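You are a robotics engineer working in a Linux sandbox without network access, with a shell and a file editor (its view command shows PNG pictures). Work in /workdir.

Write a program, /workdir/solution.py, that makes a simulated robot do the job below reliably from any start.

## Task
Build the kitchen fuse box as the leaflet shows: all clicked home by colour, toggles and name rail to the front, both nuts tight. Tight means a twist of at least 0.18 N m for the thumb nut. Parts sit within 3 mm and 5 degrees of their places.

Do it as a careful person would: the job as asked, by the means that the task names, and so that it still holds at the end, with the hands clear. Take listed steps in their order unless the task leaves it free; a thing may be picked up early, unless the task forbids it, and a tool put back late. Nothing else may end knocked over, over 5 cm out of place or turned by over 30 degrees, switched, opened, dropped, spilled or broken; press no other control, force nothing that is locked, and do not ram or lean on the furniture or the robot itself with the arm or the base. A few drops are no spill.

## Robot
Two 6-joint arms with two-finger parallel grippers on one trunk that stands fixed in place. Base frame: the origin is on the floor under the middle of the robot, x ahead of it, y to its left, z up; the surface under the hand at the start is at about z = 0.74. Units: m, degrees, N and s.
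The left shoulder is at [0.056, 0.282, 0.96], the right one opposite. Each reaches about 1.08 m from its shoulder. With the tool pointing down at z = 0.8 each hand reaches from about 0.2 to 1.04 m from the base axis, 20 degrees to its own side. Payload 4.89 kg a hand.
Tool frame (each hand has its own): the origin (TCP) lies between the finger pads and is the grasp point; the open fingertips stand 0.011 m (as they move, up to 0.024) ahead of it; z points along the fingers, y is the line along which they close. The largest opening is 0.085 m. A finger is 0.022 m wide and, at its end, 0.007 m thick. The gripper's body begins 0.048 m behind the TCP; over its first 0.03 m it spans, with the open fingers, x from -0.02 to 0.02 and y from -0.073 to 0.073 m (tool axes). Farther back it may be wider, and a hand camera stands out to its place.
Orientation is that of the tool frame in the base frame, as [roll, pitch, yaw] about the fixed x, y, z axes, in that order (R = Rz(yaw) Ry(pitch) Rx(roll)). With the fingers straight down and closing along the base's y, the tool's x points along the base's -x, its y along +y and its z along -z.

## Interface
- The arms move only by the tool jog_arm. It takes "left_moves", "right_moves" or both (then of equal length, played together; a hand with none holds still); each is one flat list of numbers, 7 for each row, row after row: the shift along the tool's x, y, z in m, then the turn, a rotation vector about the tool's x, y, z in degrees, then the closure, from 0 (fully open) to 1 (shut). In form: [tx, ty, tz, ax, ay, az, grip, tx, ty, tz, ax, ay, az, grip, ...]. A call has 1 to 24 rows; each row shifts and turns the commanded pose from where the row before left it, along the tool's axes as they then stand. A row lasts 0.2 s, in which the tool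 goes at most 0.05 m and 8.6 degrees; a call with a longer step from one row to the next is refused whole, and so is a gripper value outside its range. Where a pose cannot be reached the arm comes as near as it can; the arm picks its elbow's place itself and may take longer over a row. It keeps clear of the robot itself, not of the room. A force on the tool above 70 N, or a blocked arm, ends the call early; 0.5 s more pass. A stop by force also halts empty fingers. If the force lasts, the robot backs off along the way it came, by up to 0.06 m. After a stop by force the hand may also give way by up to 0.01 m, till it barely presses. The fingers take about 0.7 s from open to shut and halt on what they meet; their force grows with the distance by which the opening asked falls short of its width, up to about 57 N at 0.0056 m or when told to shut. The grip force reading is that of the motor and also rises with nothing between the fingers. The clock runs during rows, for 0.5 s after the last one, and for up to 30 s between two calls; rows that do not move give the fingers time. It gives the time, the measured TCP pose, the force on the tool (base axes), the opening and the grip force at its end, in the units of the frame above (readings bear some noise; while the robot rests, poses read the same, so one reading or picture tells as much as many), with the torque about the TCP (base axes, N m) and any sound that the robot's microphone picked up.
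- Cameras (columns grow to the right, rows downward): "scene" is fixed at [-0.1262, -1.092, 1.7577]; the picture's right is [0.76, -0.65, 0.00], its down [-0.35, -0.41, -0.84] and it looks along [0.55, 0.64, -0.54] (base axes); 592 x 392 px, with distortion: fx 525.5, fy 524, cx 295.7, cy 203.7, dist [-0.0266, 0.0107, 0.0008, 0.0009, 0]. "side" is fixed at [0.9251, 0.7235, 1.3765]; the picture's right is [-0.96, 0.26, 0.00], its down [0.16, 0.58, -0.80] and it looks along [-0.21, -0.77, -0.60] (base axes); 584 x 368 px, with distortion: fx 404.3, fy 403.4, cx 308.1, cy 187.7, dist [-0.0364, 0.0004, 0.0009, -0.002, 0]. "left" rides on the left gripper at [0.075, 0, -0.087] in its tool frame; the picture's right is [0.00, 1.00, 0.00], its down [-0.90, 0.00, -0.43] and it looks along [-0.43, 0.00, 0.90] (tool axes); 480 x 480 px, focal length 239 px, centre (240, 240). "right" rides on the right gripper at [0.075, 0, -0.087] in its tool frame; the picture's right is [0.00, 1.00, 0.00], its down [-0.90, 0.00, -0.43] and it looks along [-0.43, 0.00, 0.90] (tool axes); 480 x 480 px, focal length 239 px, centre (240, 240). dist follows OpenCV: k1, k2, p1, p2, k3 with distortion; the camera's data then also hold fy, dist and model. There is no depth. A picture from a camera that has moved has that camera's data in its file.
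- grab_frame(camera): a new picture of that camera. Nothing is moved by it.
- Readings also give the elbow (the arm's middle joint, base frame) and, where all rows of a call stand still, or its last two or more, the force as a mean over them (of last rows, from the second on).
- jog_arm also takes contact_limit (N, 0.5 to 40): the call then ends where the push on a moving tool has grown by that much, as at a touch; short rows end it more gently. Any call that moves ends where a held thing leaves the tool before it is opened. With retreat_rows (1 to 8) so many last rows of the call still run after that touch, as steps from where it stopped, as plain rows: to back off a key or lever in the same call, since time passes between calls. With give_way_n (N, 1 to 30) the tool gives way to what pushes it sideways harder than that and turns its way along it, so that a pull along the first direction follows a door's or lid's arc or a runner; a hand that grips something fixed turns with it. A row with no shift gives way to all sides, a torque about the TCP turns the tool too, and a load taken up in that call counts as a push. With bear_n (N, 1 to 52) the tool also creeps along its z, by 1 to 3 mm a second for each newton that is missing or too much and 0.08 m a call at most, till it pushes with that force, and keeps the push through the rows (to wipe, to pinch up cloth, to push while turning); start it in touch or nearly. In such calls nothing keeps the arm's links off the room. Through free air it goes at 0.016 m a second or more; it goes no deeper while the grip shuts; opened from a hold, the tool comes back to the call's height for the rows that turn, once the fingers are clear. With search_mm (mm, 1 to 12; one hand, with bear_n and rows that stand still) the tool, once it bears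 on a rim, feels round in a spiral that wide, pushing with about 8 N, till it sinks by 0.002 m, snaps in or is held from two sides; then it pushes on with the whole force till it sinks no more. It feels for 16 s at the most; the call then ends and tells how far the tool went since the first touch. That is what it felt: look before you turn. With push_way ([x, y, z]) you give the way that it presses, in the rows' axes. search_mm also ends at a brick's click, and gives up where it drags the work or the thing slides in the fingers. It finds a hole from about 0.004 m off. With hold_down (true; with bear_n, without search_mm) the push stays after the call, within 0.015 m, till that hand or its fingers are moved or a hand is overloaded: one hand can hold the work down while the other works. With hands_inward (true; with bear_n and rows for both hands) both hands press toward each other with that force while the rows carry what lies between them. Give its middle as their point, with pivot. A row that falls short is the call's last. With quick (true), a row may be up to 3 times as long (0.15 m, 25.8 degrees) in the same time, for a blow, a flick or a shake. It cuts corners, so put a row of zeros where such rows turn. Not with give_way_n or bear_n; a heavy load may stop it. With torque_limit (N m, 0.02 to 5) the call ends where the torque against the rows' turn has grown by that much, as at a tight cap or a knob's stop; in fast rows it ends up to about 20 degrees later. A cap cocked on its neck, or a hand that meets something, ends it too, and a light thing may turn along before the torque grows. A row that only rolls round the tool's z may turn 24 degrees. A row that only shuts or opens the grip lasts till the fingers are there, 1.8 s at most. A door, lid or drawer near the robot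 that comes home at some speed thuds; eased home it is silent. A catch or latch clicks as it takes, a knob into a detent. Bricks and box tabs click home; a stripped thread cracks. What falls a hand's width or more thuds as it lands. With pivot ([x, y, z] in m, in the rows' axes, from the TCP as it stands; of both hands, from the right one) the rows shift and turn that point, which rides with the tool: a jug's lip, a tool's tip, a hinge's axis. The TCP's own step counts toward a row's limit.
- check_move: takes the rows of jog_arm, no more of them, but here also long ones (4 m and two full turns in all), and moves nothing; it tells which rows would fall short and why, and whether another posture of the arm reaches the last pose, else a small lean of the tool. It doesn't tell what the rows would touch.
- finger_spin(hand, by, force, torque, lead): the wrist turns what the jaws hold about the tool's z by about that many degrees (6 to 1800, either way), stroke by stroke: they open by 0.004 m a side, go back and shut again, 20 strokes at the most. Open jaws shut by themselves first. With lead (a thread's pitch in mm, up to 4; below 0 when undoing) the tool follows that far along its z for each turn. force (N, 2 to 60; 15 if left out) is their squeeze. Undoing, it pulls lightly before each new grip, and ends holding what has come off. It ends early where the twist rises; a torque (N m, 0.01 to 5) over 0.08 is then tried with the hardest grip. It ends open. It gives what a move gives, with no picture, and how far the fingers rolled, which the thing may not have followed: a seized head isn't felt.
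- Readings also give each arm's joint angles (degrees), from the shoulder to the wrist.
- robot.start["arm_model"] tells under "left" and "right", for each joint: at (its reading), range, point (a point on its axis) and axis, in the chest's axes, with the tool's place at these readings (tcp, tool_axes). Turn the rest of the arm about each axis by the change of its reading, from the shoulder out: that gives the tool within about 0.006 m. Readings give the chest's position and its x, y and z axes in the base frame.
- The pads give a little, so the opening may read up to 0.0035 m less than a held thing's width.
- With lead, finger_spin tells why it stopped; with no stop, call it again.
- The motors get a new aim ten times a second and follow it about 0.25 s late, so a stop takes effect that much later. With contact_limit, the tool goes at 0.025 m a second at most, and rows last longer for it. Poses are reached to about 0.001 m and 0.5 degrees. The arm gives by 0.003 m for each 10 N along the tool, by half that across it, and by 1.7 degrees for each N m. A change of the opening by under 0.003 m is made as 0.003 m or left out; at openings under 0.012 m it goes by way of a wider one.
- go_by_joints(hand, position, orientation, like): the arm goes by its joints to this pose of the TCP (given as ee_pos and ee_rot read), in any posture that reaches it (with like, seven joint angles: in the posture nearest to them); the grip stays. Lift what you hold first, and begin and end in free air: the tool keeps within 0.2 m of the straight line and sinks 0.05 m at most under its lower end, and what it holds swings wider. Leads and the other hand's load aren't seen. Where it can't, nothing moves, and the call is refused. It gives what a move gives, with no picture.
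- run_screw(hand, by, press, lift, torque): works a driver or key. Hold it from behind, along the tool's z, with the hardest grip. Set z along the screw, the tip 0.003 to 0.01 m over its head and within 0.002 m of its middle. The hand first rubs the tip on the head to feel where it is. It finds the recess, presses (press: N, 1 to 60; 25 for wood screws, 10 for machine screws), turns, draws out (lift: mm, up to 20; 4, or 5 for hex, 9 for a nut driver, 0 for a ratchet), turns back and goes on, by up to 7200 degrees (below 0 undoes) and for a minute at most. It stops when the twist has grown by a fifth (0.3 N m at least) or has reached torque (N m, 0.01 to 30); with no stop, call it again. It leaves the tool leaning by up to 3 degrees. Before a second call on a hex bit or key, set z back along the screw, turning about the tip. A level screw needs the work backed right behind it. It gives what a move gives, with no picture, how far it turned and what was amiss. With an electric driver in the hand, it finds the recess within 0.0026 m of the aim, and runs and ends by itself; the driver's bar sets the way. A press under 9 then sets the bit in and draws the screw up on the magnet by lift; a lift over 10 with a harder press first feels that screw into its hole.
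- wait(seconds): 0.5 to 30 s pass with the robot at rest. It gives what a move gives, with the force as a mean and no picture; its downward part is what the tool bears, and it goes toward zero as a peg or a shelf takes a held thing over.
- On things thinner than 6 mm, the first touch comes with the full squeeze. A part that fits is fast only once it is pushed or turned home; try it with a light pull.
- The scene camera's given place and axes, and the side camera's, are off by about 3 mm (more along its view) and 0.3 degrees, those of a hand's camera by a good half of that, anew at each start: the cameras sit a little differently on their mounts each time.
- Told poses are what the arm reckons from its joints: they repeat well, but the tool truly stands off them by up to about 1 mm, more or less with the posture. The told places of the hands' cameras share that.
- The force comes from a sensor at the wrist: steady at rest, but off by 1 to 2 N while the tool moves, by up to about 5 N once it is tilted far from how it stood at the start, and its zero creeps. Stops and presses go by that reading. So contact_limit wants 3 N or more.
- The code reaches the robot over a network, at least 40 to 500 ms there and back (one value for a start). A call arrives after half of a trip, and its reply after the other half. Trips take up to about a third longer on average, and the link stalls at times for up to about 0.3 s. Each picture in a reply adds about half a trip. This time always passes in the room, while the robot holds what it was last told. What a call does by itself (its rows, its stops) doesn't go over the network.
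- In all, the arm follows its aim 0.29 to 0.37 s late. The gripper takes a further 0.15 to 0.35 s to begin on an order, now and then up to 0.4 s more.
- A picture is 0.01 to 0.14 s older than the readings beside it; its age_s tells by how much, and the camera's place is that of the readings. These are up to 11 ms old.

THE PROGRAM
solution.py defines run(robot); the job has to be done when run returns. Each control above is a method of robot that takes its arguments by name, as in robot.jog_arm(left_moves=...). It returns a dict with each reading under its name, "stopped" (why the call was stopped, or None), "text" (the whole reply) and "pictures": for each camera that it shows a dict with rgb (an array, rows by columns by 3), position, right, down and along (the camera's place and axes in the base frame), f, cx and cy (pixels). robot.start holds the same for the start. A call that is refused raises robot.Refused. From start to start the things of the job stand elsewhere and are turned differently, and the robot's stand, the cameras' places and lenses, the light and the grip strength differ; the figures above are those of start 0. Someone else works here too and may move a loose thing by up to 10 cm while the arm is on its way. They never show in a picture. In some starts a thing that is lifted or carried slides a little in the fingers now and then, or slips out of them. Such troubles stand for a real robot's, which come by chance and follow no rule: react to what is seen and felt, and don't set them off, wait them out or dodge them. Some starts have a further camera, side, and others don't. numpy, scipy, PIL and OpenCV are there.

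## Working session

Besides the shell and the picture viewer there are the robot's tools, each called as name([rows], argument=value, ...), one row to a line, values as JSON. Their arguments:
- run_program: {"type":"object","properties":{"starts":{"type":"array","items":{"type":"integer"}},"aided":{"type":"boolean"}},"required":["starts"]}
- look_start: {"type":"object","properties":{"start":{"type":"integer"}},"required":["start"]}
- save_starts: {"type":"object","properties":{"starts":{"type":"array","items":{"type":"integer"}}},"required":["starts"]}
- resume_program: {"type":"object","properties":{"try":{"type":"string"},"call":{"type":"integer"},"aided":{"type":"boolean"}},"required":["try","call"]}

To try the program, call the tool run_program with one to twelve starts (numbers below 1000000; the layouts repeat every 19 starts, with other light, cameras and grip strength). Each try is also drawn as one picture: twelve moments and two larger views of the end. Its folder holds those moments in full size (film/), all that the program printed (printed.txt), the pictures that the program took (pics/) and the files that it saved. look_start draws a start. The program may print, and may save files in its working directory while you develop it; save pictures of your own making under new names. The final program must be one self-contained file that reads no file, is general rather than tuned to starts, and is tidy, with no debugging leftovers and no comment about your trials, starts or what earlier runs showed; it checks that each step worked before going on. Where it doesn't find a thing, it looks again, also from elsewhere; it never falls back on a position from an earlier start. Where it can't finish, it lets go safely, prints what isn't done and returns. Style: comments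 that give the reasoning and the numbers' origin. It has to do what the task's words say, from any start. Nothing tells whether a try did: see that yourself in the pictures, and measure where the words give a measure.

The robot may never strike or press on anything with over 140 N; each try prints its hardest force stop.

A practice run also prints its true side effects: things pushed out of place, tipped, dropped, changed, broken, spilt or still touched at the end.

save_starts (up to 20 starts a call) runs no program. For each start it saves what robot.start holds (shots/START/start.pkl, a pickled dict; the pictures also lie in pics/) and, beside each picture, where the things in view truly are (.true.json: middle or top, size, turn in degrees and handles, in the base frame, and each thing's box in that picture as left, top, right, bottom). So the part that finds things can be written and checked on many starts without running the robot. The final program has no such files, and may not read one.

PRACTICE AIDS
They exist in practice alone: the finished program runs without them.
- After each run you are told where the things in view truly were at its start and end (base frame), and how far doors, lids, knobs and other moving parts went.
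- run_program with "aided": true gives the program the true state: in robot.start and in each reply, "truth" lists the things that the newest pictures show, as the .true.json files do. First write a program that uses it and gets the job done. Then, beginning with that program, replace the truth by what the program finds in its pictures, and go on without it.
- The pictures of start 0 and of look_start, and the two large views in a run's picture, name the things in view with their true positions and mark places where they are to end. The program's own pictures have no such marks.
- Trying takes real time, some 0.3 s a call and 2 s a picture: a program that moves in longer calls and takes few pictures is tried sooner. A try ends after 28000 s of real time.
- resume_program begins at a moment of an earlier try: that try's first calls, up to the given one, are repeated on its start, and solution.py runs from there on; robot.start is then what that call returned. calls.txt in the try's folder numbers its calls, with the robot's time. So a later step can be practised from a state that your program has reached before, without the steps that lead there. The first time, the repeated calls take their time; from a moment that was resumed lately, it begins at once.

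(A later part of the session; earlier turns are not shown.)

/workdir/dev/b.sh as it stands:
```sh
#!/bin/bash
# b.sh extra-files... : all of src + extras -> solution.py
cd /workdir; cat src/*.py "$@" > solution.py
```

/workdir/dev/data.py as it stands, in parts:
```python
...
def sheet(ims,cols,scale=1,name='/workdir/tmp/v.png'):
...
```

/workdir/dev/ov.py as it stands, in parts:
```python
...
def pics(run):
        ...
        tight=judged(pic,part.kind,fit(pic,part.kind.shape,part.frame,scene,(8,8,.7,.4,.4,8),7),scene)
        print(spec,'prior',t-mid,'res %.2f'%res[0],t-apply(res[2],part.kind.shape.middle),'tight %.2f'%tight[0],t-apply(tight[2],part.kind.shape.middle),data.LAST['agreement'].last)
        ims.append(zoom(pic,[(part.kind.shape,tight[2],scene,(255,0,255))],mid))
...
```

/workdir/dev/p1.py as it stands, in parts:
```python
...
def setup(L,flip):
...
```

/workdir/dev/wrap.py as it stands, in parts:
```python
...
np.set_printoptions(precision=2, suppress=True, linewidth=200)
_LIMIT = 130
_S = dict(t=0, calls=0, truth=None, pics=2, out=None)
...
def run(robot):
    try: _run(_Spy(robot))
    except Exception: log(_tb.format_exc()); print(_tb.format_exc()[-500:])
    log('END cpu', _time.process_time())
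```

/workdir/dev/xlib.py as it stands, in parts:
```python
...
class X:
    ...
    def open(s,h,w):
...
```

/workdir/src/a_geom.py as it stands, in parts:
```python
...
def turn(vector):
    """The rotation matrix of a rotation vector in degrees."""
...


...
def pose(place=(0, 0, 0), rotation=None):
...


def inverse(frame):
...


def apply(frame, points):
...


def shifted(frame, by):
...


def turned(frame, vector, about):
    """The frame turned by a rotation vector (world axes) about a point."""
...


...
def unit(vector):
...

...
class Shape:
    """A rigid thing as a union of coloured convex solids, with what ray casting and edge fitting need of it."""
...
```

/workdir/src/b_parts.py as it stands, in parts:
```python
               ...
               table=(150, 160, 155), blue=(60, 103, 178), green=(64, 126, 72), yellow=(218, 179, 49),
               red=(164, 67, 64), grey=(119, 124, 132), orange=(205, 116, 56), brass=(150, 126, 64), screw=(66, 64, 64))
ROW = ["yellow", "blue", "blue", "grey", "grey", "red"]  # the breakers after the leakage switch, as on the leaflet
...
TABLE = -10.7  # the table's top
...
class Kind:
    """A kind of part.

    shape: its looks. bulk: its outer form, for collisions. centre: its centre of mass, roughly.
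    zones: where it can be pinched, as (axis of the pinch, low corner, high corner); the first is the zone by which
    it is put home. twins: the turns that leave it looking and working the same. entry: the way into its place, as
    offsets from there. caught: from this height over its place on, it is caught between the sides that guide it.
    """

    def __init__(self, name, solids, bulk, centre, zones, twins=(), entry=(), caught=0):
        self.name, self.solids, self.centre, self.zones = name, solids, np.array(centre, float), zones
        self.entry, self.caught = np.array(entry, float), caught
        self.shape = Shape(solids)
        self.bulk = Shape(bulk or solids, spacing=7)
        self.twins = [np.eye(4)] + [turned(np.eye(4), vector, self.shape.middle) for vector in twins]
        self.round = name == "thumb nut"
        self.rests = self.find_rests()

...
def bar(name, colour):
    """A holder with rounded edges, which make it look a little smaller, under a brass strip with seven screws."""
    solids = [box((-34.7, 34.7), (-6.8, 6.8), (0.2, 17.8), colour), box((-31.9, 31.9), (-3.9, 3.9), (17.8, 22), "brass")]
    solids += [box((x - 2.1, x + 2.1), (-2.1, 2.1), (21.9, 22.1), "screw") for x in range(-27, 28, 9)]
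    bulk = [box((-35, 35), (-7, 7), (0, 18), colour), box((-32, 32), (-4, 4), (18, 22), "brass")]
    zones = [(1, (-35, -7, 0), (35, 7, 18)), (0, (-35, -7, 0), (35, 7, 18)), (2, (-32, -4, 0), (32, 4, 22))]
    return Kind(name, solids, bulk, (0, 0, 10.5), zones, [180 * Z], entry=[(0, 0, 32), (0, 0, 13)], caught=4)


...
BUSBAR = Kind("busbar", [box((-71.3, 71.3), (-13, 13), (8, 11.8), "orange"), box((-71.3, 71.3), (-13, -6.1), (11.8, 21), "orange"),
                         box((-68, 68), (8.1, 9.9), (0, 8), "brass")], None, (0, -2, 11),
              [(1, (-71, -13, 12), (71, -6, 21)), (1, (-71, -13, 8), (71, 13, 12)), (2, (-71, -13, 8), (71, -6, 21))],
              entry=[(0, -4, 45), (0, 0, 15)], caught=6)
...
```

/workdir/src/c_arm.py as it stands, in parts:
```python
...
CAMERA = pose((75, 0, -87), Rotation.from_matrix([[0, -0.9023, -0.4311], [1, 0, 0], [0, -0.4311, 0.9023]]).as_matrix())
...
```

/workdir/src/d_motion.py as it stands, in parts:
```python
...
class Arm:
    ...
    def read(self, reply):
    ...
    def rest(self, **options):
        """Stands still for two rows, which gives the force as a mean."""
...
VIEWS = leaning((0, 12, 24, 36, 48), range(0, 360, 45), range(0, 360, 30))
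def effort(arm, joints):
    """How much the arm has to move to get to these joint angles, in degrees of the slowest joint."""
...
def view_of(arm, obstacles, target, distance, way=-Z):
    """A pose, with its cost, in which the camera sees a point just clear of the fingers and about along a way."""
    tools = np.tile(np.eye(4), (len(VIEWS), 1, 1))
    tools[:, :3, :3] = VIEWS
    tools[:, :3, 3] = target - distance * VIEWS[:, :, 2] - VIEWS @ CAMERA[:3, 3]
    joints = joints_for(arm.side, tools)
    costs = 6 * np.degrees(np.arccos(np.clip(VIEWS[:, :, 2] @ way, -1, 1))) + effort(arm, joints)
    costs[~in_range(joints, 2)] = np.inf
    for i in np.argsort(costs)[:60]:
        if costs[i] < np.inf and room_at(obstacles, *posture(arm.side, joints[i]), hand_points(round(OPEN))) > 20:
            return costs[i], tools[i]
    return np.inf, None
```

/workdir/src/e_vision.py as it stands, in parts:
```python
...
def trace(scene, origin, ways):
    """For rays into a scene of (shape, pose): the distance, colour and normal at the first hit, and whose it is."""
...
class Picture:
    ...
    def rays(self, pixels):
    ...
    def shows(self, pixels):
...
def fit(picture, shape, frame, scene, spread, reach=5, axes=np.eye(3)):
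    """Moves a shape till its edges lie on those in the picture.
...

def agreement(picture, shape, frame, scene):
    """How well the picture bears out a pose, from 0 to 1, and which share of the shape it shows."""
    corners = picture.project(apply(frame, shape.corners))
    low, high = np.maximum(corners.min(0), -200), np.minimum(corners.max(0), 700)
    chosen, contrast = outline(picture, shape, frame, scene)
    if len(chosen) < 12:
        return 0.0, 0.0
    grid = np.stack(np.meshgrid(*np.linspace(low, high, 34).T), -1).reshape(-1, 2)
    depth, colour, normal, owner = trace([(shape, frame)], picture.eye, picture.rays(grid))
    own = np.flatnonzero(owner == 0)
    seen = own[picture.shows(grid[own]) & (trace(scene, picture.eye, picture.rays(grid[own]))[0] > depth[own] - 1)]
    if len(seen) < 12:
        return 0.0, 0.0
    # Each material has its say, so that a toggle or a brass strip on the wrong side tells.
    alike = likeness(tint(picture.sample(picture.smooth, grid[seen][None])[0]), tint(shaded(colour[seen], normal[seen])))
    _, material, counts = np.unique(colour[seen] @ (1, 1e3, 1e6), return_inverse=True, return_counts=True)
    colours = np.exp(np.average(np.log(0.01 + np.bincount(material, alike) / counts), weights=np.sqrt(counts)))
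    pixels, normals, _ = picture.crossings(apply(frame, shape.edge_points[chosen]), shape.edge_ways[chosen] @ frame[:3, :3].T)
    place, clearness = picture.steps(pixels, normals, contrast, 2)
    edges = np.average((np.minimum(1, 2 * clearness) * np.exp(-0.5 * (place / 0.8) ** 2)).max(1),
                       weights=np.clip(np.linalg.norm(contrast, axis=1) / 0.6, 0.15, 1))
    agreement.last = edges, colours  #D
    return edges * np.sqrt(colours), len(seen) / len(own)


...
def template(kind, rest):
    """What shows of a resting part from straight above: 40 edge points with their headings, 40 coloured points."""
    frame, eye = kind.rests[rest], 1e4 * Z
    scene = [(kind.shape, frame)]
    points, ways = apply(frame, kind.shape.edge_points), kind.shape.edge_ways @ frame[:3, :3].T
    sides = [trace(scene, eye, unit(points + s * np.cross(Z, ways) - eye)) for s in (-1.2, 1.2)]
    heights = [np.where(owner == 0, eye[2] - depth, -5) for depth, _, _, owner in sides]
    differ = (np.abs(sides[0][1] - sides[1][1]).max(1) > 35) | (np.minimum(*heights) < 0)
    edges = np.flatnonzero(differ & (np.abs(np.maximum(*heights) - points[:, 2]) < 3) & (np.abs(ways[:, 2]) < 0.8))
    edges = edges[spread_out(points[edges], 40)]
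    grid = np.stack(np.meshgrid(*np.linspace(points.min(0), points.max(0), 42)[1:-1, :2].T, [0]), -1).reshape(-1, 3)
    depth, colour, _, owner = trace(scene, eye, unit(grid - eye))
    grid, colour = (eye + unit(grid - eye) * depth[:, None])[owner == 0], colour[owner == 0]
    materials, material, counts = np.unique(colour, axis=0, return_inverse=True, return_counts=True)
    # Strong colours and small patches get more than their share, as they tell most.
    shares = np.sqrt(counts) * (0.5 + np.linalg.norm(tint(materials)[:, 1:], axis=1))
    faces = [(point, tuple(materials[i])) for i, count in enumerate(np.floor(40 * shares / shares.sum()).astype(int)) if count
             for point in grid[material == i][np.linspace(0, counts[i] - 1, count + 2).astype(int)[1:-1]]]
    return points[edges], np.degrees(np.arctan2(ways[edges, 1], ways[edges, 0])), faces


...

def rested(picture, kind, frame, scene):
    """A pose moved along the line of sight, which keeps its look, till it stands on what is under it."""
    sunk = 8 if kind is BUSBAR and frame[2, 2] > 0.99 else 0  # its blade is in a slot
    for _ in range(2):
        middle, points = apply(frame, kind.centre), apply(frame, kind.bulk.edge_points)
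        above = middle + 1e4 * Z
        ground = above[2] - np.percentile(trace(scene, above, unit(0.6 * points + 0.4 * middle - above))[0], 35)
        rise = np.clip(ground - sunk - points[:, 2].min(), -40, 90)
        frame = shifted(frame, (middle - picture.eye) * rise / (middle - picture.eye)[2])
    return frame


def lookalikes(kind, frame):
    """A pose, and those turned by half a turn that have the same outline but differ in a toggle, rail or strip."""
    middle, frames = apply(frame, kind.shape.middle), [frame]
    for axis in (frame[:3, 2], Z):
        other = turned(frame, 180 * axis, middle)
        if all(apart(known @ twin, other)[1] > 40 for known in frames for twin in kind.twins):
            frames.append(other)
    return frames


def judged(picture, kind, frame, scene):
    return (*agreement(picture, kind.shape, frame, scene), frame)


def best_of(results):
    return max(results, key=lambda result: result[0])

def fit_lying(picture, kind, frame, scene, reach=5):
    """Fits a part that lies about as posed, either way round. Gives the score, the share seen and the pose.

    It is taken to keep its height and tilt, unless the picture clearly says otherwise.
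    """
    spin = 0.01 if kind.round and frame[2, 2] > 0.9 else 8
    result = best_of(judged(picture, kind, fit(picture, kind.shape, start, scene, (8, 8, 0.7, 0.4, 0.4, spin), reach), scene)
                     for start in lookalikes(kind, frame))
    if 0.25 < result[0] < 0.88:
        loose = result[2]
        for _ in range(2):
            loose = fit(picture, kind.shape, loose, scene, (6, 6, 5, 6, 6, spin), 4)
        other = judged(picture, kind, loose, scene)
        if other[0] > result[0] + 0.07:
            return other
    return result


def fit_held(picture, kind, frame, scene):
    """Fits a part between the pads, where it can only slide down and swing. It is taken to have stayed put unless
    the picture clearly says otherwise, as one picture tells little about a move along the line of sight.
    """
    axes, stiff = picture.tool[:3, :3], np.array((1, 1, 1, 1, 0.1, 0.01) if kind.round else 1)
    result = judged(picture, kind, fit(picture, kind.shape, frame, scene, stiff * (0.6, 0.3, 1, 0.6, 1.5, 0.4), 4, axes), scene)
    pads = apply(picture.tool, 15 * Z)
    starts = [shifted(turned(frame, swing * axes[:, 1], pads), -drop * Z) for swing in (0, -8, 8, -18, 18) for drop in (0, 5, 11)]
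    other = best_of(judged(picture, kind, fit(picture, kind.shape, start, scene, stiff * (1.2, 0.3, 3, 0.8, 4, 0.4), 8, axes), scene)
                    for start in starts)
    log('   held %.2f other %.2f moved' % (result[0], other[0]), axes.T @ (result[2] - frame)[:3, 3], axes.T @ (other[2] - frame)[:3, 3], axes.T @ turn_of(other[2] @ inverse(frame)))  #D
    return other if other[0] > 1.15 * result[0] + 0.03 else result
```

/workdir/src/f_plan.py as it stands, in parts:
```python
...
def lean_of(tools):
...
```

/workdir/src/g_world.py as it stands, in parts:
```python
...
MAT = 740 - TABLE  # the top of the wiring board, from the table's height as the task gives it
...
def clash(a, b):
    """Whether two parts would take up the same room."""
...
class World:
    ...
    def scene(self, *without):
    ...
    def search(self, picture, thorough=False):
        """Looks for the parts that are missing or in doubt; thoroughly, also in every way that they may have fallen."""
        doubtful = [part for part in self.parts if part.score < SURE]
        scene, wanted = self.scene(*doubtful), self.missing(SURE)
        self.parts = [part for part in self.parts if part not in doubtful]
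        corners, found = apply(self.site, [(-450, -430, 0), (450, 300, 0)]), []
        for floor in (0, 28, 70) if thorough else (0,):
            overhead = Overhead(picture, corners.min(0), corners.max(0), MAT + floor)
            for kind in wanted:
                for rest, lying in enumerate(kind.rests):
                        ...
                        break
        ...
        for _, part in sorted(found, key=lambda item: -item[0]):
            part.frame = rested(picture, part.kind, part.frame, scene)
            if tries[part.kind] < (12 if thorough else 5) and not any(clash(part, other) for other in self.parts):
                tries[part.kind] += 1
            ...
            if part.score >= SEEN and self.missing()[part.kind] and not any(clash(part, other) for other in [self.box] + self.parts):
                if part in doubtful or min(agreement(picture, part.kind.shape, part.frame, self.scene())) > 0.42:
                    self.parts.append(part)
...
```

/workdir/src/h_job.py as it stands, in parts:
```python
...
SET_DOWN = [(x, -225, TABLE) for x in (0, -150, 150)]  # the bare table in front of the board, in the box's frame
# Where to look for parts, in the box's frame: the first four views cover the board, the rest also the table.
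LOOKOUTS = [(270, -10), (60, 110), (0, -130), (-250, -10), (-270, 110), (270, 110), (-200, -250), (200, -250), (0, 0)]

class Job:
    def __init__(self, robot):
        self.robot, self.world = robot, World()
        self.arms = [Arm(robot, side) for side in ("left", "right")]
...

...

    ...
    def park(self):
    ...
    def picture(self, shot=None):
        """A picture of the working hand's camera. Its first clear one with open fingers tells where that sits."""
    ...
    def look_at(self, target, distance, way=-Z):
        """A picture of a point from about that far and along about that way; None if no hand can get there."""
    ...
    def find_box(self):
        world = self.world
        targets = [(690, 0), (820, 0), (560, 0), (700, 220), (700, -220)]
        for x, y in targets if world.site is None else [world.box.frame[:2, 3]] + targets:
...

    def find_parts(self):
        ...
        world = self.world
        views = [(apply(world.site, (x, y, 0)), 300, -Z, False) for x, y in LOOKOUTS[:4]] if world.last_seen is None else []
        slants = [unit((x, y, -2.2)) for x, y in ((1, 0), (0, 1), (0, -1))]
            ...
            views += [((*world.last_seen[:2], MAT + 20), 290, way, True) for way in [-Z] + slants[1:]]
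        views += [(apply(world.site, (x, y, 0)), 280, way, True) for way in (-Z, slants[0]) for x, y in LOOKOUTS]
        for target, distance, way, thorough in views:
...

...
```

View /workdir/tmp/v.png

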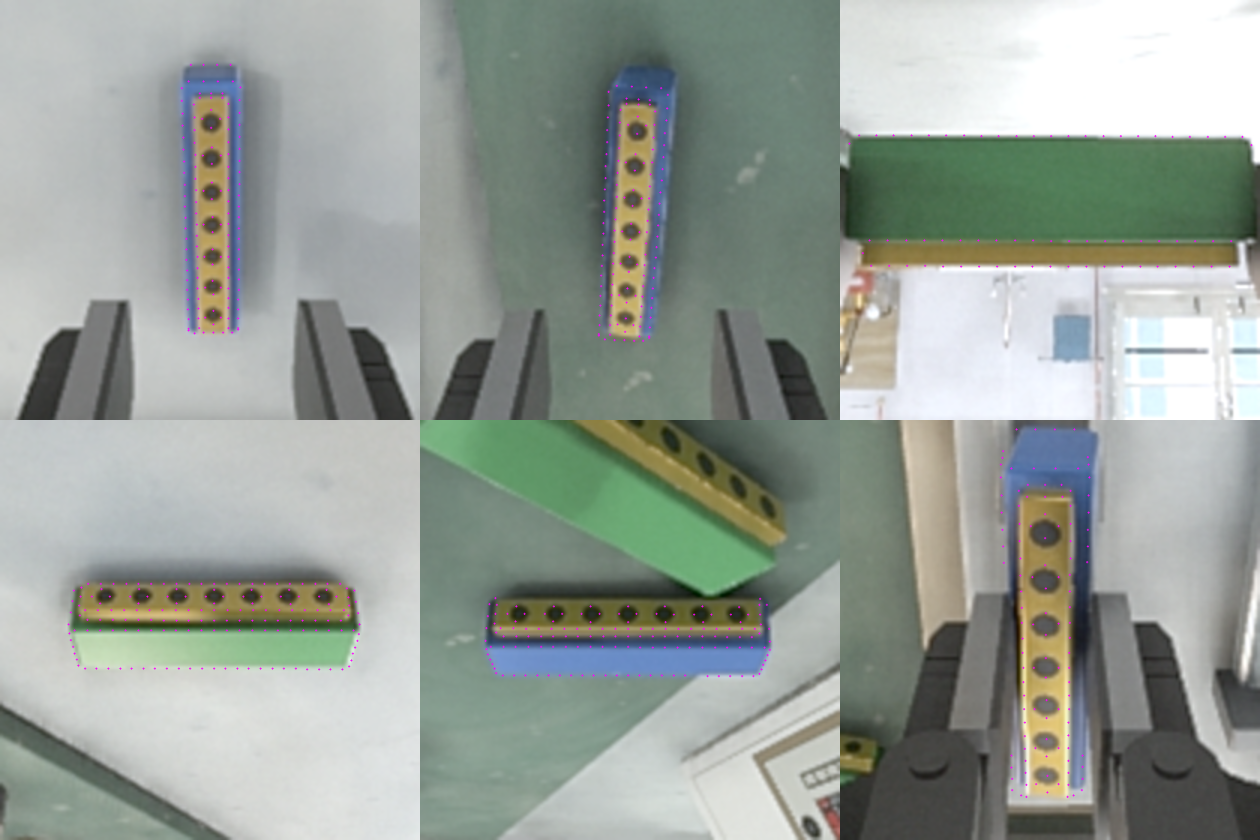

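```bash
cd /workdir; python - <<'E'
s=open('src/b_parts.py').read()
s=s.replace("(21.9, 22.1), \"screw\") for x in range(-27, 28, 9)]","(21.9, 22.1), \"screw\") for x in 8.6 * np.arange(-3, 4)]")
s=s.replace("brass=(150, 126, 64)","brass=(135, 115, 62)")
s=s.replace("""        self.shape = Shape(solids)
""","""        self.shape = Shape(solids)
        self.plain = Shape([solid for solid in solids if solid[1] != "screw"])
""")
s=s.replace("shape: its looks. bulk:","shape: its looks; plain: the same without details too small to show their colour. bulk:")
open('src/b_parts.py','w').write(s)
s=open('src/e_vision.py').read()
s=s.replace('''def agreement(picture, shape, frame, scene):
    """How well the picture bears out a pose, from 0 to 1, and which share of the shape it shows."""
''','''def judged(picture, kind, frame, scene):
    """How well the picture bears out a pose, from 0 to 1; which share of the part it shows; and the pose itself."""
    shape = kind.shape
''')
s=s.replace("        return 0.0, 0.0\n","        return 0.0, 0.0, frame\n").replace("trace([(shape, frame)], picture.eye, picture.rays(grid))","trace([(kind.plain, frame)], picture.eye, picture.rays(grid))")
s=s.replace("agreement.last","judged.last").replace("len(seen) / len(own)\n","len(seen) / len(own), frame\n")
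s=s.replace('''def judged(picture, kind, frame, scene):
    return (*agreement(picture, kind.shape, frame, scene), frame)


''','')
s=s.replace('''    scene = [(kind.shape, frame)]
    points, ways = apply(frame, kind.shape.edge_points), kind.shape.edge_ways @ frame[:3, :3].T''','''    scene = [(kind.plain, frame)]
    points, ways = apply(frame, kind.plain.edge_points), kind.plain.edge_ways @ frame[:3, :3].T''')
a=s.index("def rested("); b=s.index("def lookalikes")
s=s[:a]+'''def ground_under(points, scene):
    """The height of the highest thing under (or over) each point."""
    above = points.mean(0) + 1e5 * Z
    ways = unit(points - above)
    return above[2] + ways[:, 2] * trace(scene, above, ways)[0]


def rested(picture, kind, frame, scene):
    """A pose moved along the line of sight, which keeps its look, till it stands on what is under it.

    Also tells whether that is level all over. The part's rim is left out, as it may seem to overlap a neighbour.
    """
    for _ in range(3):
        middle, points = apply(frame, kind.centre), apply(frame, kind.bulk.edge_points)
        if kind is BUSBAR and frame[2, 2] > 0.97:  # in its rest, it hangs by its flange
            points = apply(frame, list(itertools.product(range(-60, 61, 20), (-9, 0), [8])))
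        points[:, :2] += (middle - points)[:, :2] * np.minimum(1, 3.5 / (np.linalg.norm((middle - points)[:, :2], axis=1, keepdims=True) + 1e-9))
        ground = ground_under(points, scene)
        rise = np.clip(np.percentile(ground - points[:, 2], 98), -40, 90)
        frame = shifted(frame, (middle - picture.eye) * rise / (middle - picture.eye)[2])
    return frame, np.ptp(ground) < 2


'''+s[b:]
a=s.index("def fit_lying("); b=s.index("def fit_held")
s=s[:a]+'''def levelled(kind, frame):
    """The nearest pose in which the part could lie on a level top."""
    ups = [twin[:3, :3].T @ rest[2, :3] for rest in kind.rests for twin in kind.twins]
    up = frame[:3, :3] @ max(ups, key=lambda up: up @ frame[2, :3])
    return turned(frame, np.degrees(np.arccos(min(1, up[2]))) * unit(np.cross(up, Z)), apply(frame, kind.centre))


def fit_lying(picture, kind, frame, scene, reach=5):
    """Fits a part that lies about as posed, either way round. Gives the score, the share seen and the pose.

    One picture tells little about distance and tilt, so these are taken from what the part lies on. It is taken
    to be tilted if it lies across a step and the picture suggests it, or else if the picture leaves no doubt.
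    """
    spin = 0.01 if kind.round and frame[2, 2] > 0.9 else 8
    start = rested(picture, kind, levelled(kind, frame), scene)[0]
    result = best_of(judged(picture, kind, fit(picture, kind.shape, other, scene, (8, 8, 0.3, 0.2, 0.2, spin), reach), scene)
                     for other in lookalikes(kind, start))
    if not 0.2 < result[0] < 0.85:
        return result
    loose = result[2]
    for spread in (6, 3, 0.5):
        loose = rested(picture, kind, fit(picture, kind.shape, loose, scene, (6, 6, spread, 7, 7, spin), 4), scene)[0]
    tilted = judged(picture, kind, loose, scene)
    return tilted if tilted[0] > result[0] * (1.35 if rested(picture, kind, result[2], scene)[1] else 1.08) else result


'''+s[b:]
open('src/e_vision.py','w').write(s)
s=open('src/g_world.py').read()
s=s.replace("part.frame = rested(picture, part.kind, part.frame, scene)\n","part.frame = rested(picture, part.kind, part.frame, scene)[0]\n")
s=s.replace("min(agreement(picture, part.kind.shape, part.frame, self.scene()))","min(judged(picture, part.kind, part.frame, self.scene())[:2])")
open('src/g_world.py','w').write(s)
s=open('src/d_motion.py').read()
s=s.replace('''    tools[:, :3, 3] = target - distance * VIEWS[:, :, 2] - VIEWS @ CAMERA[:3, 3]''','''    sights = VIEWS @ turn(-9 * Y) @ Z  # toward the middle of what the hand leaves free
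    tools[:, :3, 3] = target - distance * sights - VIEWS @ CAMERA[:3, 3]''').replace("np.clip(VIEWS[:, :, 2] @ way, -1, 1)","np.clip(sights @ way, -1, 1)")
open('src/d_motion.py','w').write(s)
E
cd dev; sed -i "s/data.LAST\['agreement'\].last/np.array(data.LAST['judged'].last)/" ov.py; export OMP_NUM_THREADS=1; python ov.py 008_start38:15:neutral 008_start40:11:neutral 008_start40:16:earth\ bar 008_start40:20:earth\ bar 008_start38:12:neutral  008_start38:19:neutral;  for s in 44 47; do cat ../runs/008_start$s/log.txt | cut -c1-170 | sed '/Traceback/,$d' | grep -v 'breaker 0' ; done
```

```text
008_start38:15:neutral prior [ 0.6 -0.7 -0.1] res 0.11 [ 17.2  -2.3 -40.9] tight 0.65 [ 1.9 -0.5 -0.3] [0.9 0.5]
008_start40:11:neutral prior [-0.3  0.1  0.5] res 0.12 [  6.9  18.9 -40.3] tight 0.49 [-0.6 -0.5  0.9] [0.7 0.5]
008_start40:16:earth bar prior [0.4 1.6 0.4] res 0.37 [ -1.3  11.  -20.6] tight 0.70 [1.2 0.9 0.7] [0.8 0.7]
008_start40:20:earth bar prior [-1.1 -1.2 -0. ] res 0.14 [ 13.7  27.7 -21. ] tight 0.46 [1.1 0.5 0.5] [0.7 0.5]
008_start38:12:neutral prior [ 0.8 -1.1  0.3] res 0.11 [ 12.4 -42.9 -20.7] tight 0.60 [1.  0.8 0.1] [0.8 0.5]
   held 0.40 other 0.50 moved [ 0.2  0.1 -0.6] [-1.1  0.1 -3.6] [ 0.  -4.5 -0. ]
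008_start38:19:neutral prior [ 1.3 -2.9  5.4] res 0.50 [ 1.4 -2.7  1.7] tight 0.40 [ 1.5 -2.6  4.9] [0.5 0.6]
   0.0 c0   pic 2 left
   3.6 c1   pic 2 right
   3.6 c1 STEP neutral bar
   7.0 c3   pic 3 right
   7.0 c3 find_box 0.82 1.00 [655.73 -48.89 750.88]
  10.2 c5   pic 4 right
  10.2 c5    found neutral bar 0.64 [ 69.76 132.28   6.74] up [0.04 1.   0.01]
  14.4 c7   pic 5 right
  18.6 c9   pic 6 right
  18.6 c9    found thumb nut 0.76 [-183.49  -47.54    7.01] up [0. 0. 1.]
  18.6 c9    found earth bar 0.70 [  -3.27 -145.28    4.24] up [ 0.  1. -0.]
  18.6 c9    found thumb nut 0.65 [-190.53  -99.44    7.05] up [-0.  0.  1.]
  22.7 c11   pic 7 right
  22.7 c11    found cover 0.88 [-276.16   89.18   37.  ] up [0. 0. 1.]
  27.3 c13   pic 8 right
  27.3 c13    found earth leakage switch 0.59 [ 246.32 -132.96   17.53] up [-1. -0.  0.]
  32.5 c15   pic 9 right
  39.7 c17   pic 10 right
  39.7 c17    found earth leakage switch 0.80 [ 245.78 -133.97   17.87] up [ 1. -0. -0.]
  44.6 c19   pic 11 right
  48.0 c21   pic 12 right
  53.1 c23   pic 13 right
  58.2 c25   pic 14 right
  58.2 c25    found busbar 0.66 [-307.97  -79.28   23.17] up [ 0. -0.  1.]
  58.2 c25  plan neutral bar right put (0, 0) cost 103 tests 2/29031 room 2.5 3.5 zone 2 lean 2 0 w 22.0 38 32 tip [-0.  -3.5 11. ]
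  62.2 c27   pic 15 right
  62.2 c27    review neutral bar 0.81 1.00 [-1.7  -1.48  0.22] [-0.09 -0.   -0.19]
  65.9 c29    at [ 0.01 -0.12 -0.12]
  67.2 c30    shut 21.8 [0.29 0.01 0.84]
  67.2 c31   pic 16 right true-est [-1.43 -0.35 -0.25] tilt 90
  72.8 c34   pic 17 right true-est [-1.31 -0.52  0.62] tilt 90
  72.8 c34    held 0.63 other 0.74 moved [-0.42 -0.03  0.39] [-2.12  0.2   3.87] [ 0.19 -3.18 -0.  ]
  75.2 c35    put [-0.02 -0.13  1.54] [ 0.4 -0.5  0.2]
  77.7 c37  plan neutral bar right put (0, 0) cost 100 tests 2/186 room 1.6 2.0 zone 1 lean 40 50 w 70.0 85.0 80 tip [ 0.    1.65 10.38]
  82.2 c39   pic 18 right
  82.2 c39    review neutral bar 0.67 1.00 [ 0.59  1.45 -0.34] [ 0.01 -0.01 -0.43]
  85.8 c41    at [0.22 0.14 0.5 ]
  87.7 c42    shut 69.9 [-0.62 -0.91  0.42]
  87.7 c43   pic 19 right true-est [ 1.72 -0.78  1.58] tilt 90
  94.7 c46   pic 20 right true-est [ 1.65 -0.49  0.11] tilt 1
  94.7 c46    held 0.64 other 0.73 moved [0.16 0.05 0.79] [ 1.55 -0.12  0.2 ] [ 0.31  7.43 -0.05]
  97.2 c47    put [ 0.14 -0.12  0.76] [-0.5 -0.1  2.1]
  99.4 c49  plan neutral bar right seat (0, 0) cost 22 tests 87/3402 room 6.0 4.6 zone 0 lean 0 0 w 14.0 30 24 tip [-0.   0.  10.5]
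 104.2 c51   pic 21 right
 104.2 c51    review neutral bar 0.54 1.00 [-0.56 -0.13 -0.32] [-0.01 -0.04 -0.71]
 107.5 c52    at [-0.79  1.59  0.05]
 108.8 c53    shut 14.1 [ 0.7  -0.24  0.31]
 108.8 c54   pic 22 right true-est [ 0.35  0.38 -0.38] tilt 0
 114.2 c57   pic 23 right true-est [ 1.22  0.   -0.2 ] tilt 0
 114.2 c57    box 0.68 0.53 [-0.39 -0.71  0.7 ] [-0.04 -0.02 -0.03]
 114.2 c57    held 0.41 other 0.42 moved [-0.64 -0.11 -1.31] [-0.53 -0.13 -1.59] [-0.14 -0.62 -0.01]
 116.2 c59   pic 24 right true-est [ 1.2  -0.26  1.71] tilt 1
 116.2 c59    box 0.65 0.45 [-0.25 -1.02  0.93] [-0.05 -0.01 -0.04]
 116.2 c59    held 0.38 other 0.41 moved [ 0.03 -0.13  0.09] [2.41 0.02 9.48] [ 0.18 11.16 -0.03]
 119.2 c61    contact [0.18 0.33 1.94] [-0.22 -0.68  1.14]
 120.3 c62    press 14 [-1.32 -0.48 14.24] [ 0.   0.  -0.3] 
 121.5 c63    press 26 [-4.22 -1.78 26.04] [ 0.1  0.  -0.4] 
 122.4 c64    press 37 [-5.02 -1.88 33.54] [-0.4 -0.1 -1.3] heard: snap
 123.5 c65    eased [-0.22 -0.58  0.84] [-0.4 -0.1 -1.2]
 125.9 c68   pic 25 right
 125.9 c68 STEP earth bar
 125.9 c68  plan earth bar right put (0, 0) cost 89 tests 45/53504 room 3.7 6.0 zone 1 lean 0 0 w 70.0 85.0 80 tip [ 0.  -0.5  9. ]
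 128.9 c70   pic 26 right
 128.9 c70    review earth bar 0.46 1.00 [-1.55 -0.66 -0.14] [ 0.   -0.    1.09]
 132.5 c72    at [-0.17  0.28  0.16]
   0.0 c0   pic 2 left
   3.2 c1   pic 2 right
   3.2 c1 STEP neutral bar
   7.2 c3   pic 3 right
   7.2 c3 find_box 0.39 0.40 [854.9  -91.94 750.72]
   9.4 c5   pic 4 right
   9.4 c5 find_box 0.71 0.70 [ 854.84 -100.19  750.96]
  13.3 c7   pic 5 right
  13.3 c7    found earth leakage switch 0.78 [ 168.5  -107.15   17.63] up [ 1. -0. -0.]
  13.3 c7    found thumb nut 0.46 [ -94.49 -452.69  -41.19] up [-0.06 -0.05  1.  ]
  17.8 c9   pic 6 right
  17.8 c9    found earth bar 0.62 [-33.59 188.89   7.02] up [0. 1. 0.]
  21.3 c11   pic 7 right
  21.3 c11    found thumb nut 0.64 [-190.49  -99.84    6.97] up [0. 0. 1.]
  21.3 c11    found thumb nut 0.64 [-190.47  -39.87    6.9 ] up [0. 0. 1.]
  24.6 c13   pic 8 right
  24.6 c13    found busbar 0.76 [-315.2   -79.24   23.28] up [-0.  0.  1.]
  29.0 c15   pic 9 right
  29.0 c15    found neutral bar 0.75 [158.65 134.85   6.91] up [-0.  1. -0.]
  36.5 c17   pic 10 right
  44.7 c19   pic 11 right
  53.0 c21   pic 12 right
  59.5 c23   pic 13 right
  59.5 c23    found cover 0.83 [-277.48   89.1    36.78] up [-0.  0.  1.]
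  59.5 c23  plan neutral bar right put (-10, 0) cost 135 tests 54/10162 room 1.7 3.6 zone 2 lean 10 10 w 22.0 31 32 tip [14.48 -1.51 11.  ]
  68.0 c25   pic 14 right
  68.0 c25    review neutral bar 0.75 1.00 [-0.19  0.16 -0.02] [-0.02 -0.04 -0.94]
  71.6 c26    at [-0.02  0.37  0.95]
  73.2 c27    shut 22.1 [-0.58 -0.28 -0.27]
  73.2 c28   pic 15 right true-est [ 0.37 -0.39 -1.17] tilt 90
  79.5 c31   pic 16 right true-est [ 0.63 -0.35 -0.85] tilt 91
  79.5 c31    held 0.61 other 0.64 moved [-0.48 -0.01  0.03] [-1.57  0.03  1.63] [-0.13 -0.07  0.11]
  82.3 c32    put [0.83 0.02 0.19] [-1.3  0.1  0.1]
  84.8 c34  plan neutral bar right put (0, 0) cost 100 tests 3/214 room 1.6 2.0 zone 1 lean 40 50 w 70.0 85.0 80 tip [ 0.    1.65 10.38]
  89.6 c36   pic 17 right
  89.6 c36    review neutral bar 0.57 0.97 [-17.04  -0.26  -1.11] [  0.06  -0.   179.49]
  89.6 c36 TROUBLE the neutral bar is not as it was seen
  91.4 c37  plan neutral bar right put (0, 0) cost 85 tests 22/45857 room 3.9 5.0 zone 1 lean 0 0 w 70.0 85.0 80 tip [ 0. -2.  9.]
  93.8 c39   pic 18 right
  93.8 c39    review neutral bar 0.75 1.00 [17.99 -0.06 -2.9 ] [  -4.26    2.85 -179.15]
  93.8 c39 TROUBLE the neutral bar is not as it was seen
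  95.3 c40  plan neutral bar right put (0, 0) cost 99 tests 41/40329 room 2.6 6.0 zone 1 lean 3 0 w 70.0 85.0 80 tip [0. 1. 9.]
  96.7 c42   pic 19 right
  96.7 c42    review neutral bar 0.69 1.00 [-0.1   0.04 -0.27] [ 0.01 -0.01  0.08]
 100.3 c43    at [-0.5  -0.55  0.43]
 102.5 c44    shut 70.4 [-0.5   0.04 -0.1 ]
 102.5 c45   pic 20 right true-est [ 0.93  0.04 -3.44] tilt 90
 105.4 c48   pic 21 right true-est [ 0.1   0.31 -3.48] tilt 93
 105.4 c48    held 0.56 other 0.58 moved [-0.37 -0.07 -0.87] [-0.8  -0.13 -0.41] [ 0.35  0.02 -0.08]
 108.2 c49    put [-0.13  0.59 -1.3 ] [-0.9  0.1  1.2]
 110.8 c51  plan neutral bar right put (0, 0) cost 107 tests 3/214 room 1.6 2.0 zone 1 lean 40 50 w 70.0 85.0 80 tip [ 0.    1.65 10.38]
 113.9 c53   pic 22 right
 113.9 c53    review neutral bar 0.64 1.00 [-0.53 -0.49 -0.94] [ 0.03 -0.01 -0.24]
 117.5 c54    at [-0.88 -0.68  1.03]
 119.5 c55    shut 70.1 [-0.01 -1.1  -0.86]
 119.5 c56   pic 23 right true-est [-0.96  0.61 -0.28] tilt 90
 127.8 c60   pic 24 right true-est [-0.51  0.21 -0.09] tilt 0
 127.8 c60    held 0.41 other 0.43 moved [-0.4   0.02 -0.52] [ 0.1   0.01 -0.83] [-0.12  3.37  0.03]
 130.6 c61    put [ 0.51 -0.74 -0.1 ] [-3.2  1.5  2.7]
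```

```bash
cd /workdir; sed -i 's/above = points.mean(0) + 1e5 \* Z/above = points.mean(0) + 1e4 * Z/' src/e_vision.py; cd dev; export OMP_NUM_THREADS=1; python ov.py 008_start38:15:neutral 008_start40:16:earth\ bar 008_start40:20:earth\ bar 008_start47:17:neutral  008_start47:18:neutral 008_start44:26:earth\ bar; python - <<'E'
from ov import *
ims=[]
for run,ks in(('008_start44',(4,6,7,8,11)),('008_start47',(3,7,8,9,13)),('008_start38',(6,7,8,10,11))):
    P=pics(run); ims+=[P[k][1]['rgb'][:400] for k in ks]
sheet(ims,5,0.65,'/workdir/tmp/v2.png')
E
```

```text
008_start38:15:neutral prior [ 0.6 -0.7 -0.1] res 0.65 [ 1.9 -0.5 -0.2] tight 0.65 [ 1.9 -0.5 -0.3] [0.9 0.5]
008_start40:16:earth bar prior [0.4 1.6 0.4] res 0.69 [1.3 1.1 0.4] tight 0.70 [1.2 0.9 0.7] [0.8 0.7]
008_start40:20:earth bar prior [-1.1 -1.2 -0. ] res 0.45 [1.3 0.9 0.2] tight 0.46 [1.1 0.5 0.5] [0.7 0.5]
008_start47:17:neutral prior [-0.5 -0.6 -0. ] res 0.61 [-0.3 -0.3  0.1] tight 0.64 [-0.6 -0.3  0.3] [0.7 0.7]
008_start47:18:neutral prior [-5.8 -0.3  1.1] res 0.64 [-0.3 -0.6  0.1] tight 0.43 [-5.3 -0.3  1.5] [0.7 0.4]
008_start44:26:earth bar prior [-0.6 -2.6  2.1] res 0.65 [ 0.2 -1.2  1.6] tight 0.40 [ 1.8 -1.6  2. ] [0.5 0.6]
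```

View /workdir/tmp/v2.png

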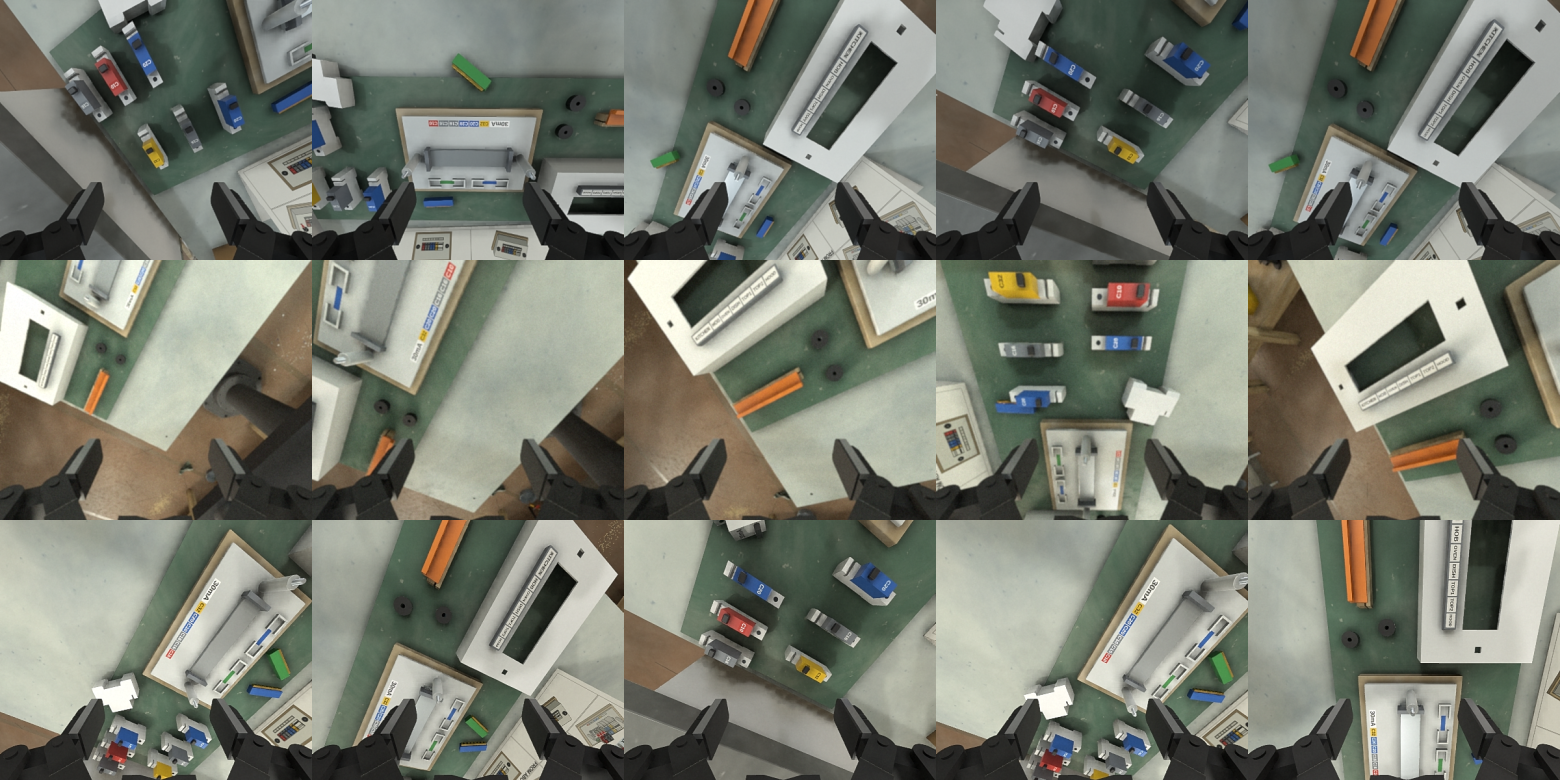

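```bash
cd /workdir; python - <<'E'
s=open('src/d_motion.py').read()
s=s.replace('''"""A pose, with its cost, in which the camera sees a point just clear of the fingers and about along a way."""''','''"""A pose, with its cost, in which the camera sees a point clear of the fingers and about along a way.

    What the hand leaves free of the picture is wider than high, so its width should lie along the board.
    """''')
s=s.replace("+ effort(arm, joints)\n    costs[~in_range","+ 260 * np.abs(VIEWS[:, 0, 1]) + effort(arm, joints)\n    costs[~in_range")
open('src/d_motion.py','w').write(s)
s=open('src/h_job.py').read()
a=s.index("# Where to look for parts"); b=s.index("\n\nclass Job")
s=s[:a]+'''# Where to look for parts, in the box's frame: the first three views cover the board, the rest also the table.
LOOKOUTS = [(250, 15), (0, 50), (-250, 25), (200, 130), (-130, 150), (250, -130), (-270, -90), (0, -130), (200, -270), (-200, -270)]
'''+s[b:]
s=s.replace("300, -Z, False) for x, y in LOOKOUTS[:4]]","320, -Z, False) for x, y in LOOKOUTS[:3]]").replace("280, way, True) for way in (-Z, slants[0]) for x, y in LOOKOUTS]","270, way, True) for way in (-Z, slants[0]) for x, y in LOOKOUTS[3:] + LOOKOUTS[:3]]")
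s=s.replace("targets = [(690, 0), (820, 0), (560, 0)","targets = [(740, 0), (880, 0), (560, 0)")
open('src/h_job.py','w').write(s)
s=open('src/g_world.py').read()
s=s.replace('''            if tries[part.kind] < (12 if thorough else 5) and not any(clash(part, other) for other in self.parts):''','''            on_table = part.frame[2, 3] > MAT + TABLE - 15
            if tries[part.kind] < (12 if thorough else 5) and on_table and not any(clash(part, other) for other in self.parts):''')
open('src/g_world.py','w').write(s)
s=open('src/e_vision.py').read()
s=s.replace("stiff * (0.6, 0.3, 1, 0.6, 1.5, 0.4)","stiff * (0.5, 0.3, 0.5, 0.6, 1.5, 0.4)")
open('src/e_vision.py','w').write(s)
E
cd dev; cat > p5.py <<'E'
from p1 import *
for L in (2,0,9,18,7):
    m,job=setup(L,0); w=job.world; job.park(); job.arm=job.arms[1]; site=w.site; w.site=None; out=[]
    job.picture=lambda: None; job.look_at((740,0,MAT),480); w.site=site; w.parts=[]
    def desc():
        c=job.arm.tool@CAMERA; return f"{job.arm.side[0]}{apply(inverse(site),c[:3,3]).round()} lean{lean_of(job.arm.tool):.0f} yx{job.arm.tool[0,1]:.1f} xx{job.arm.tool[0,0]:.1f} t{m.t:.0f}"
    out.append(desc())
    for x,y in LOOKOUTS[:3]: job.look_at(apply(site,(x,y,0)),320); out.append(desc())
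    print(L,*out,sep=' | ')
E
OMP_NUM_THREADS=1 python p5.py
```

```text
2 | r[ 49.  10. 464.] lean12 yx-0.0 xx-1.0 t6 | r[250.  32. 320.] lean12 yx0.0 xx-1.0 t8 | r[  0.  67. 320.] lean12 yx0.0 xx-1.0 t11 | r[-184.  -25.  309.] lean12 yx-0.0 xx-1.0 t13
0 | r[ 99. -90. 464.] lean12 yx-0.0 xx-1.0 t5 | r[250.  32. 320.] lean12 yx0.0 xx-1.0 t7 | r[ 66.   0. 309.] lean12 yx-0.0 xx-1.0 t9 | l[-250.   42.  320.] lean12 yx0.0 xx-1.0 t19
9 | r[  -1. -190.  464.] lean12 yx-0.0 xx-1.0 t6 | r[250. -35. 316.] lean0 yx0.0 xx-1.0 t9 | r[ 46. -46. 302.] lean12 yx-0.0 xx-1.0 t11 | r[-161. -114.  275.] lean24 yx-0.0 xx-1.0 t13
18 | r[  49. -190.  464.] lean12 yx-0.0 xx-1.0 t6 | r[250. -35. 316.] lean0 yx0.0 xx-1.0 t9 | r[ 46. -46. 302.] lean12 yx-0.0 xx-1.0 t11 | r[-161. -114.  275.] lean24 yx-0.0 xx-1.0 t13
7 | r[ 199. -140.  464.] lean12 yx-0.0 xx-1.0 t5 | r[250. -35. 316.] lean0 yx0.0 xx-1.0 t7 | r[128.  -0. 289.] lean24 yx0.0 xx-1.0 t9 | l[-250.  -25.  316.] lean0 yx0.0 xx-1.0 t19
```

```bash
cd /workdir; sed -i 's/_LIMIT = 130/_LIMIT = 950/' dev/wrap.py; sed -i 's/print(_tb.format_exc()\[-500:\])/print(_tb.format_exc()[-100:])/' dev/wrap.py; dev/b.sh dev/wrap.py
```

```text
(no output)
```

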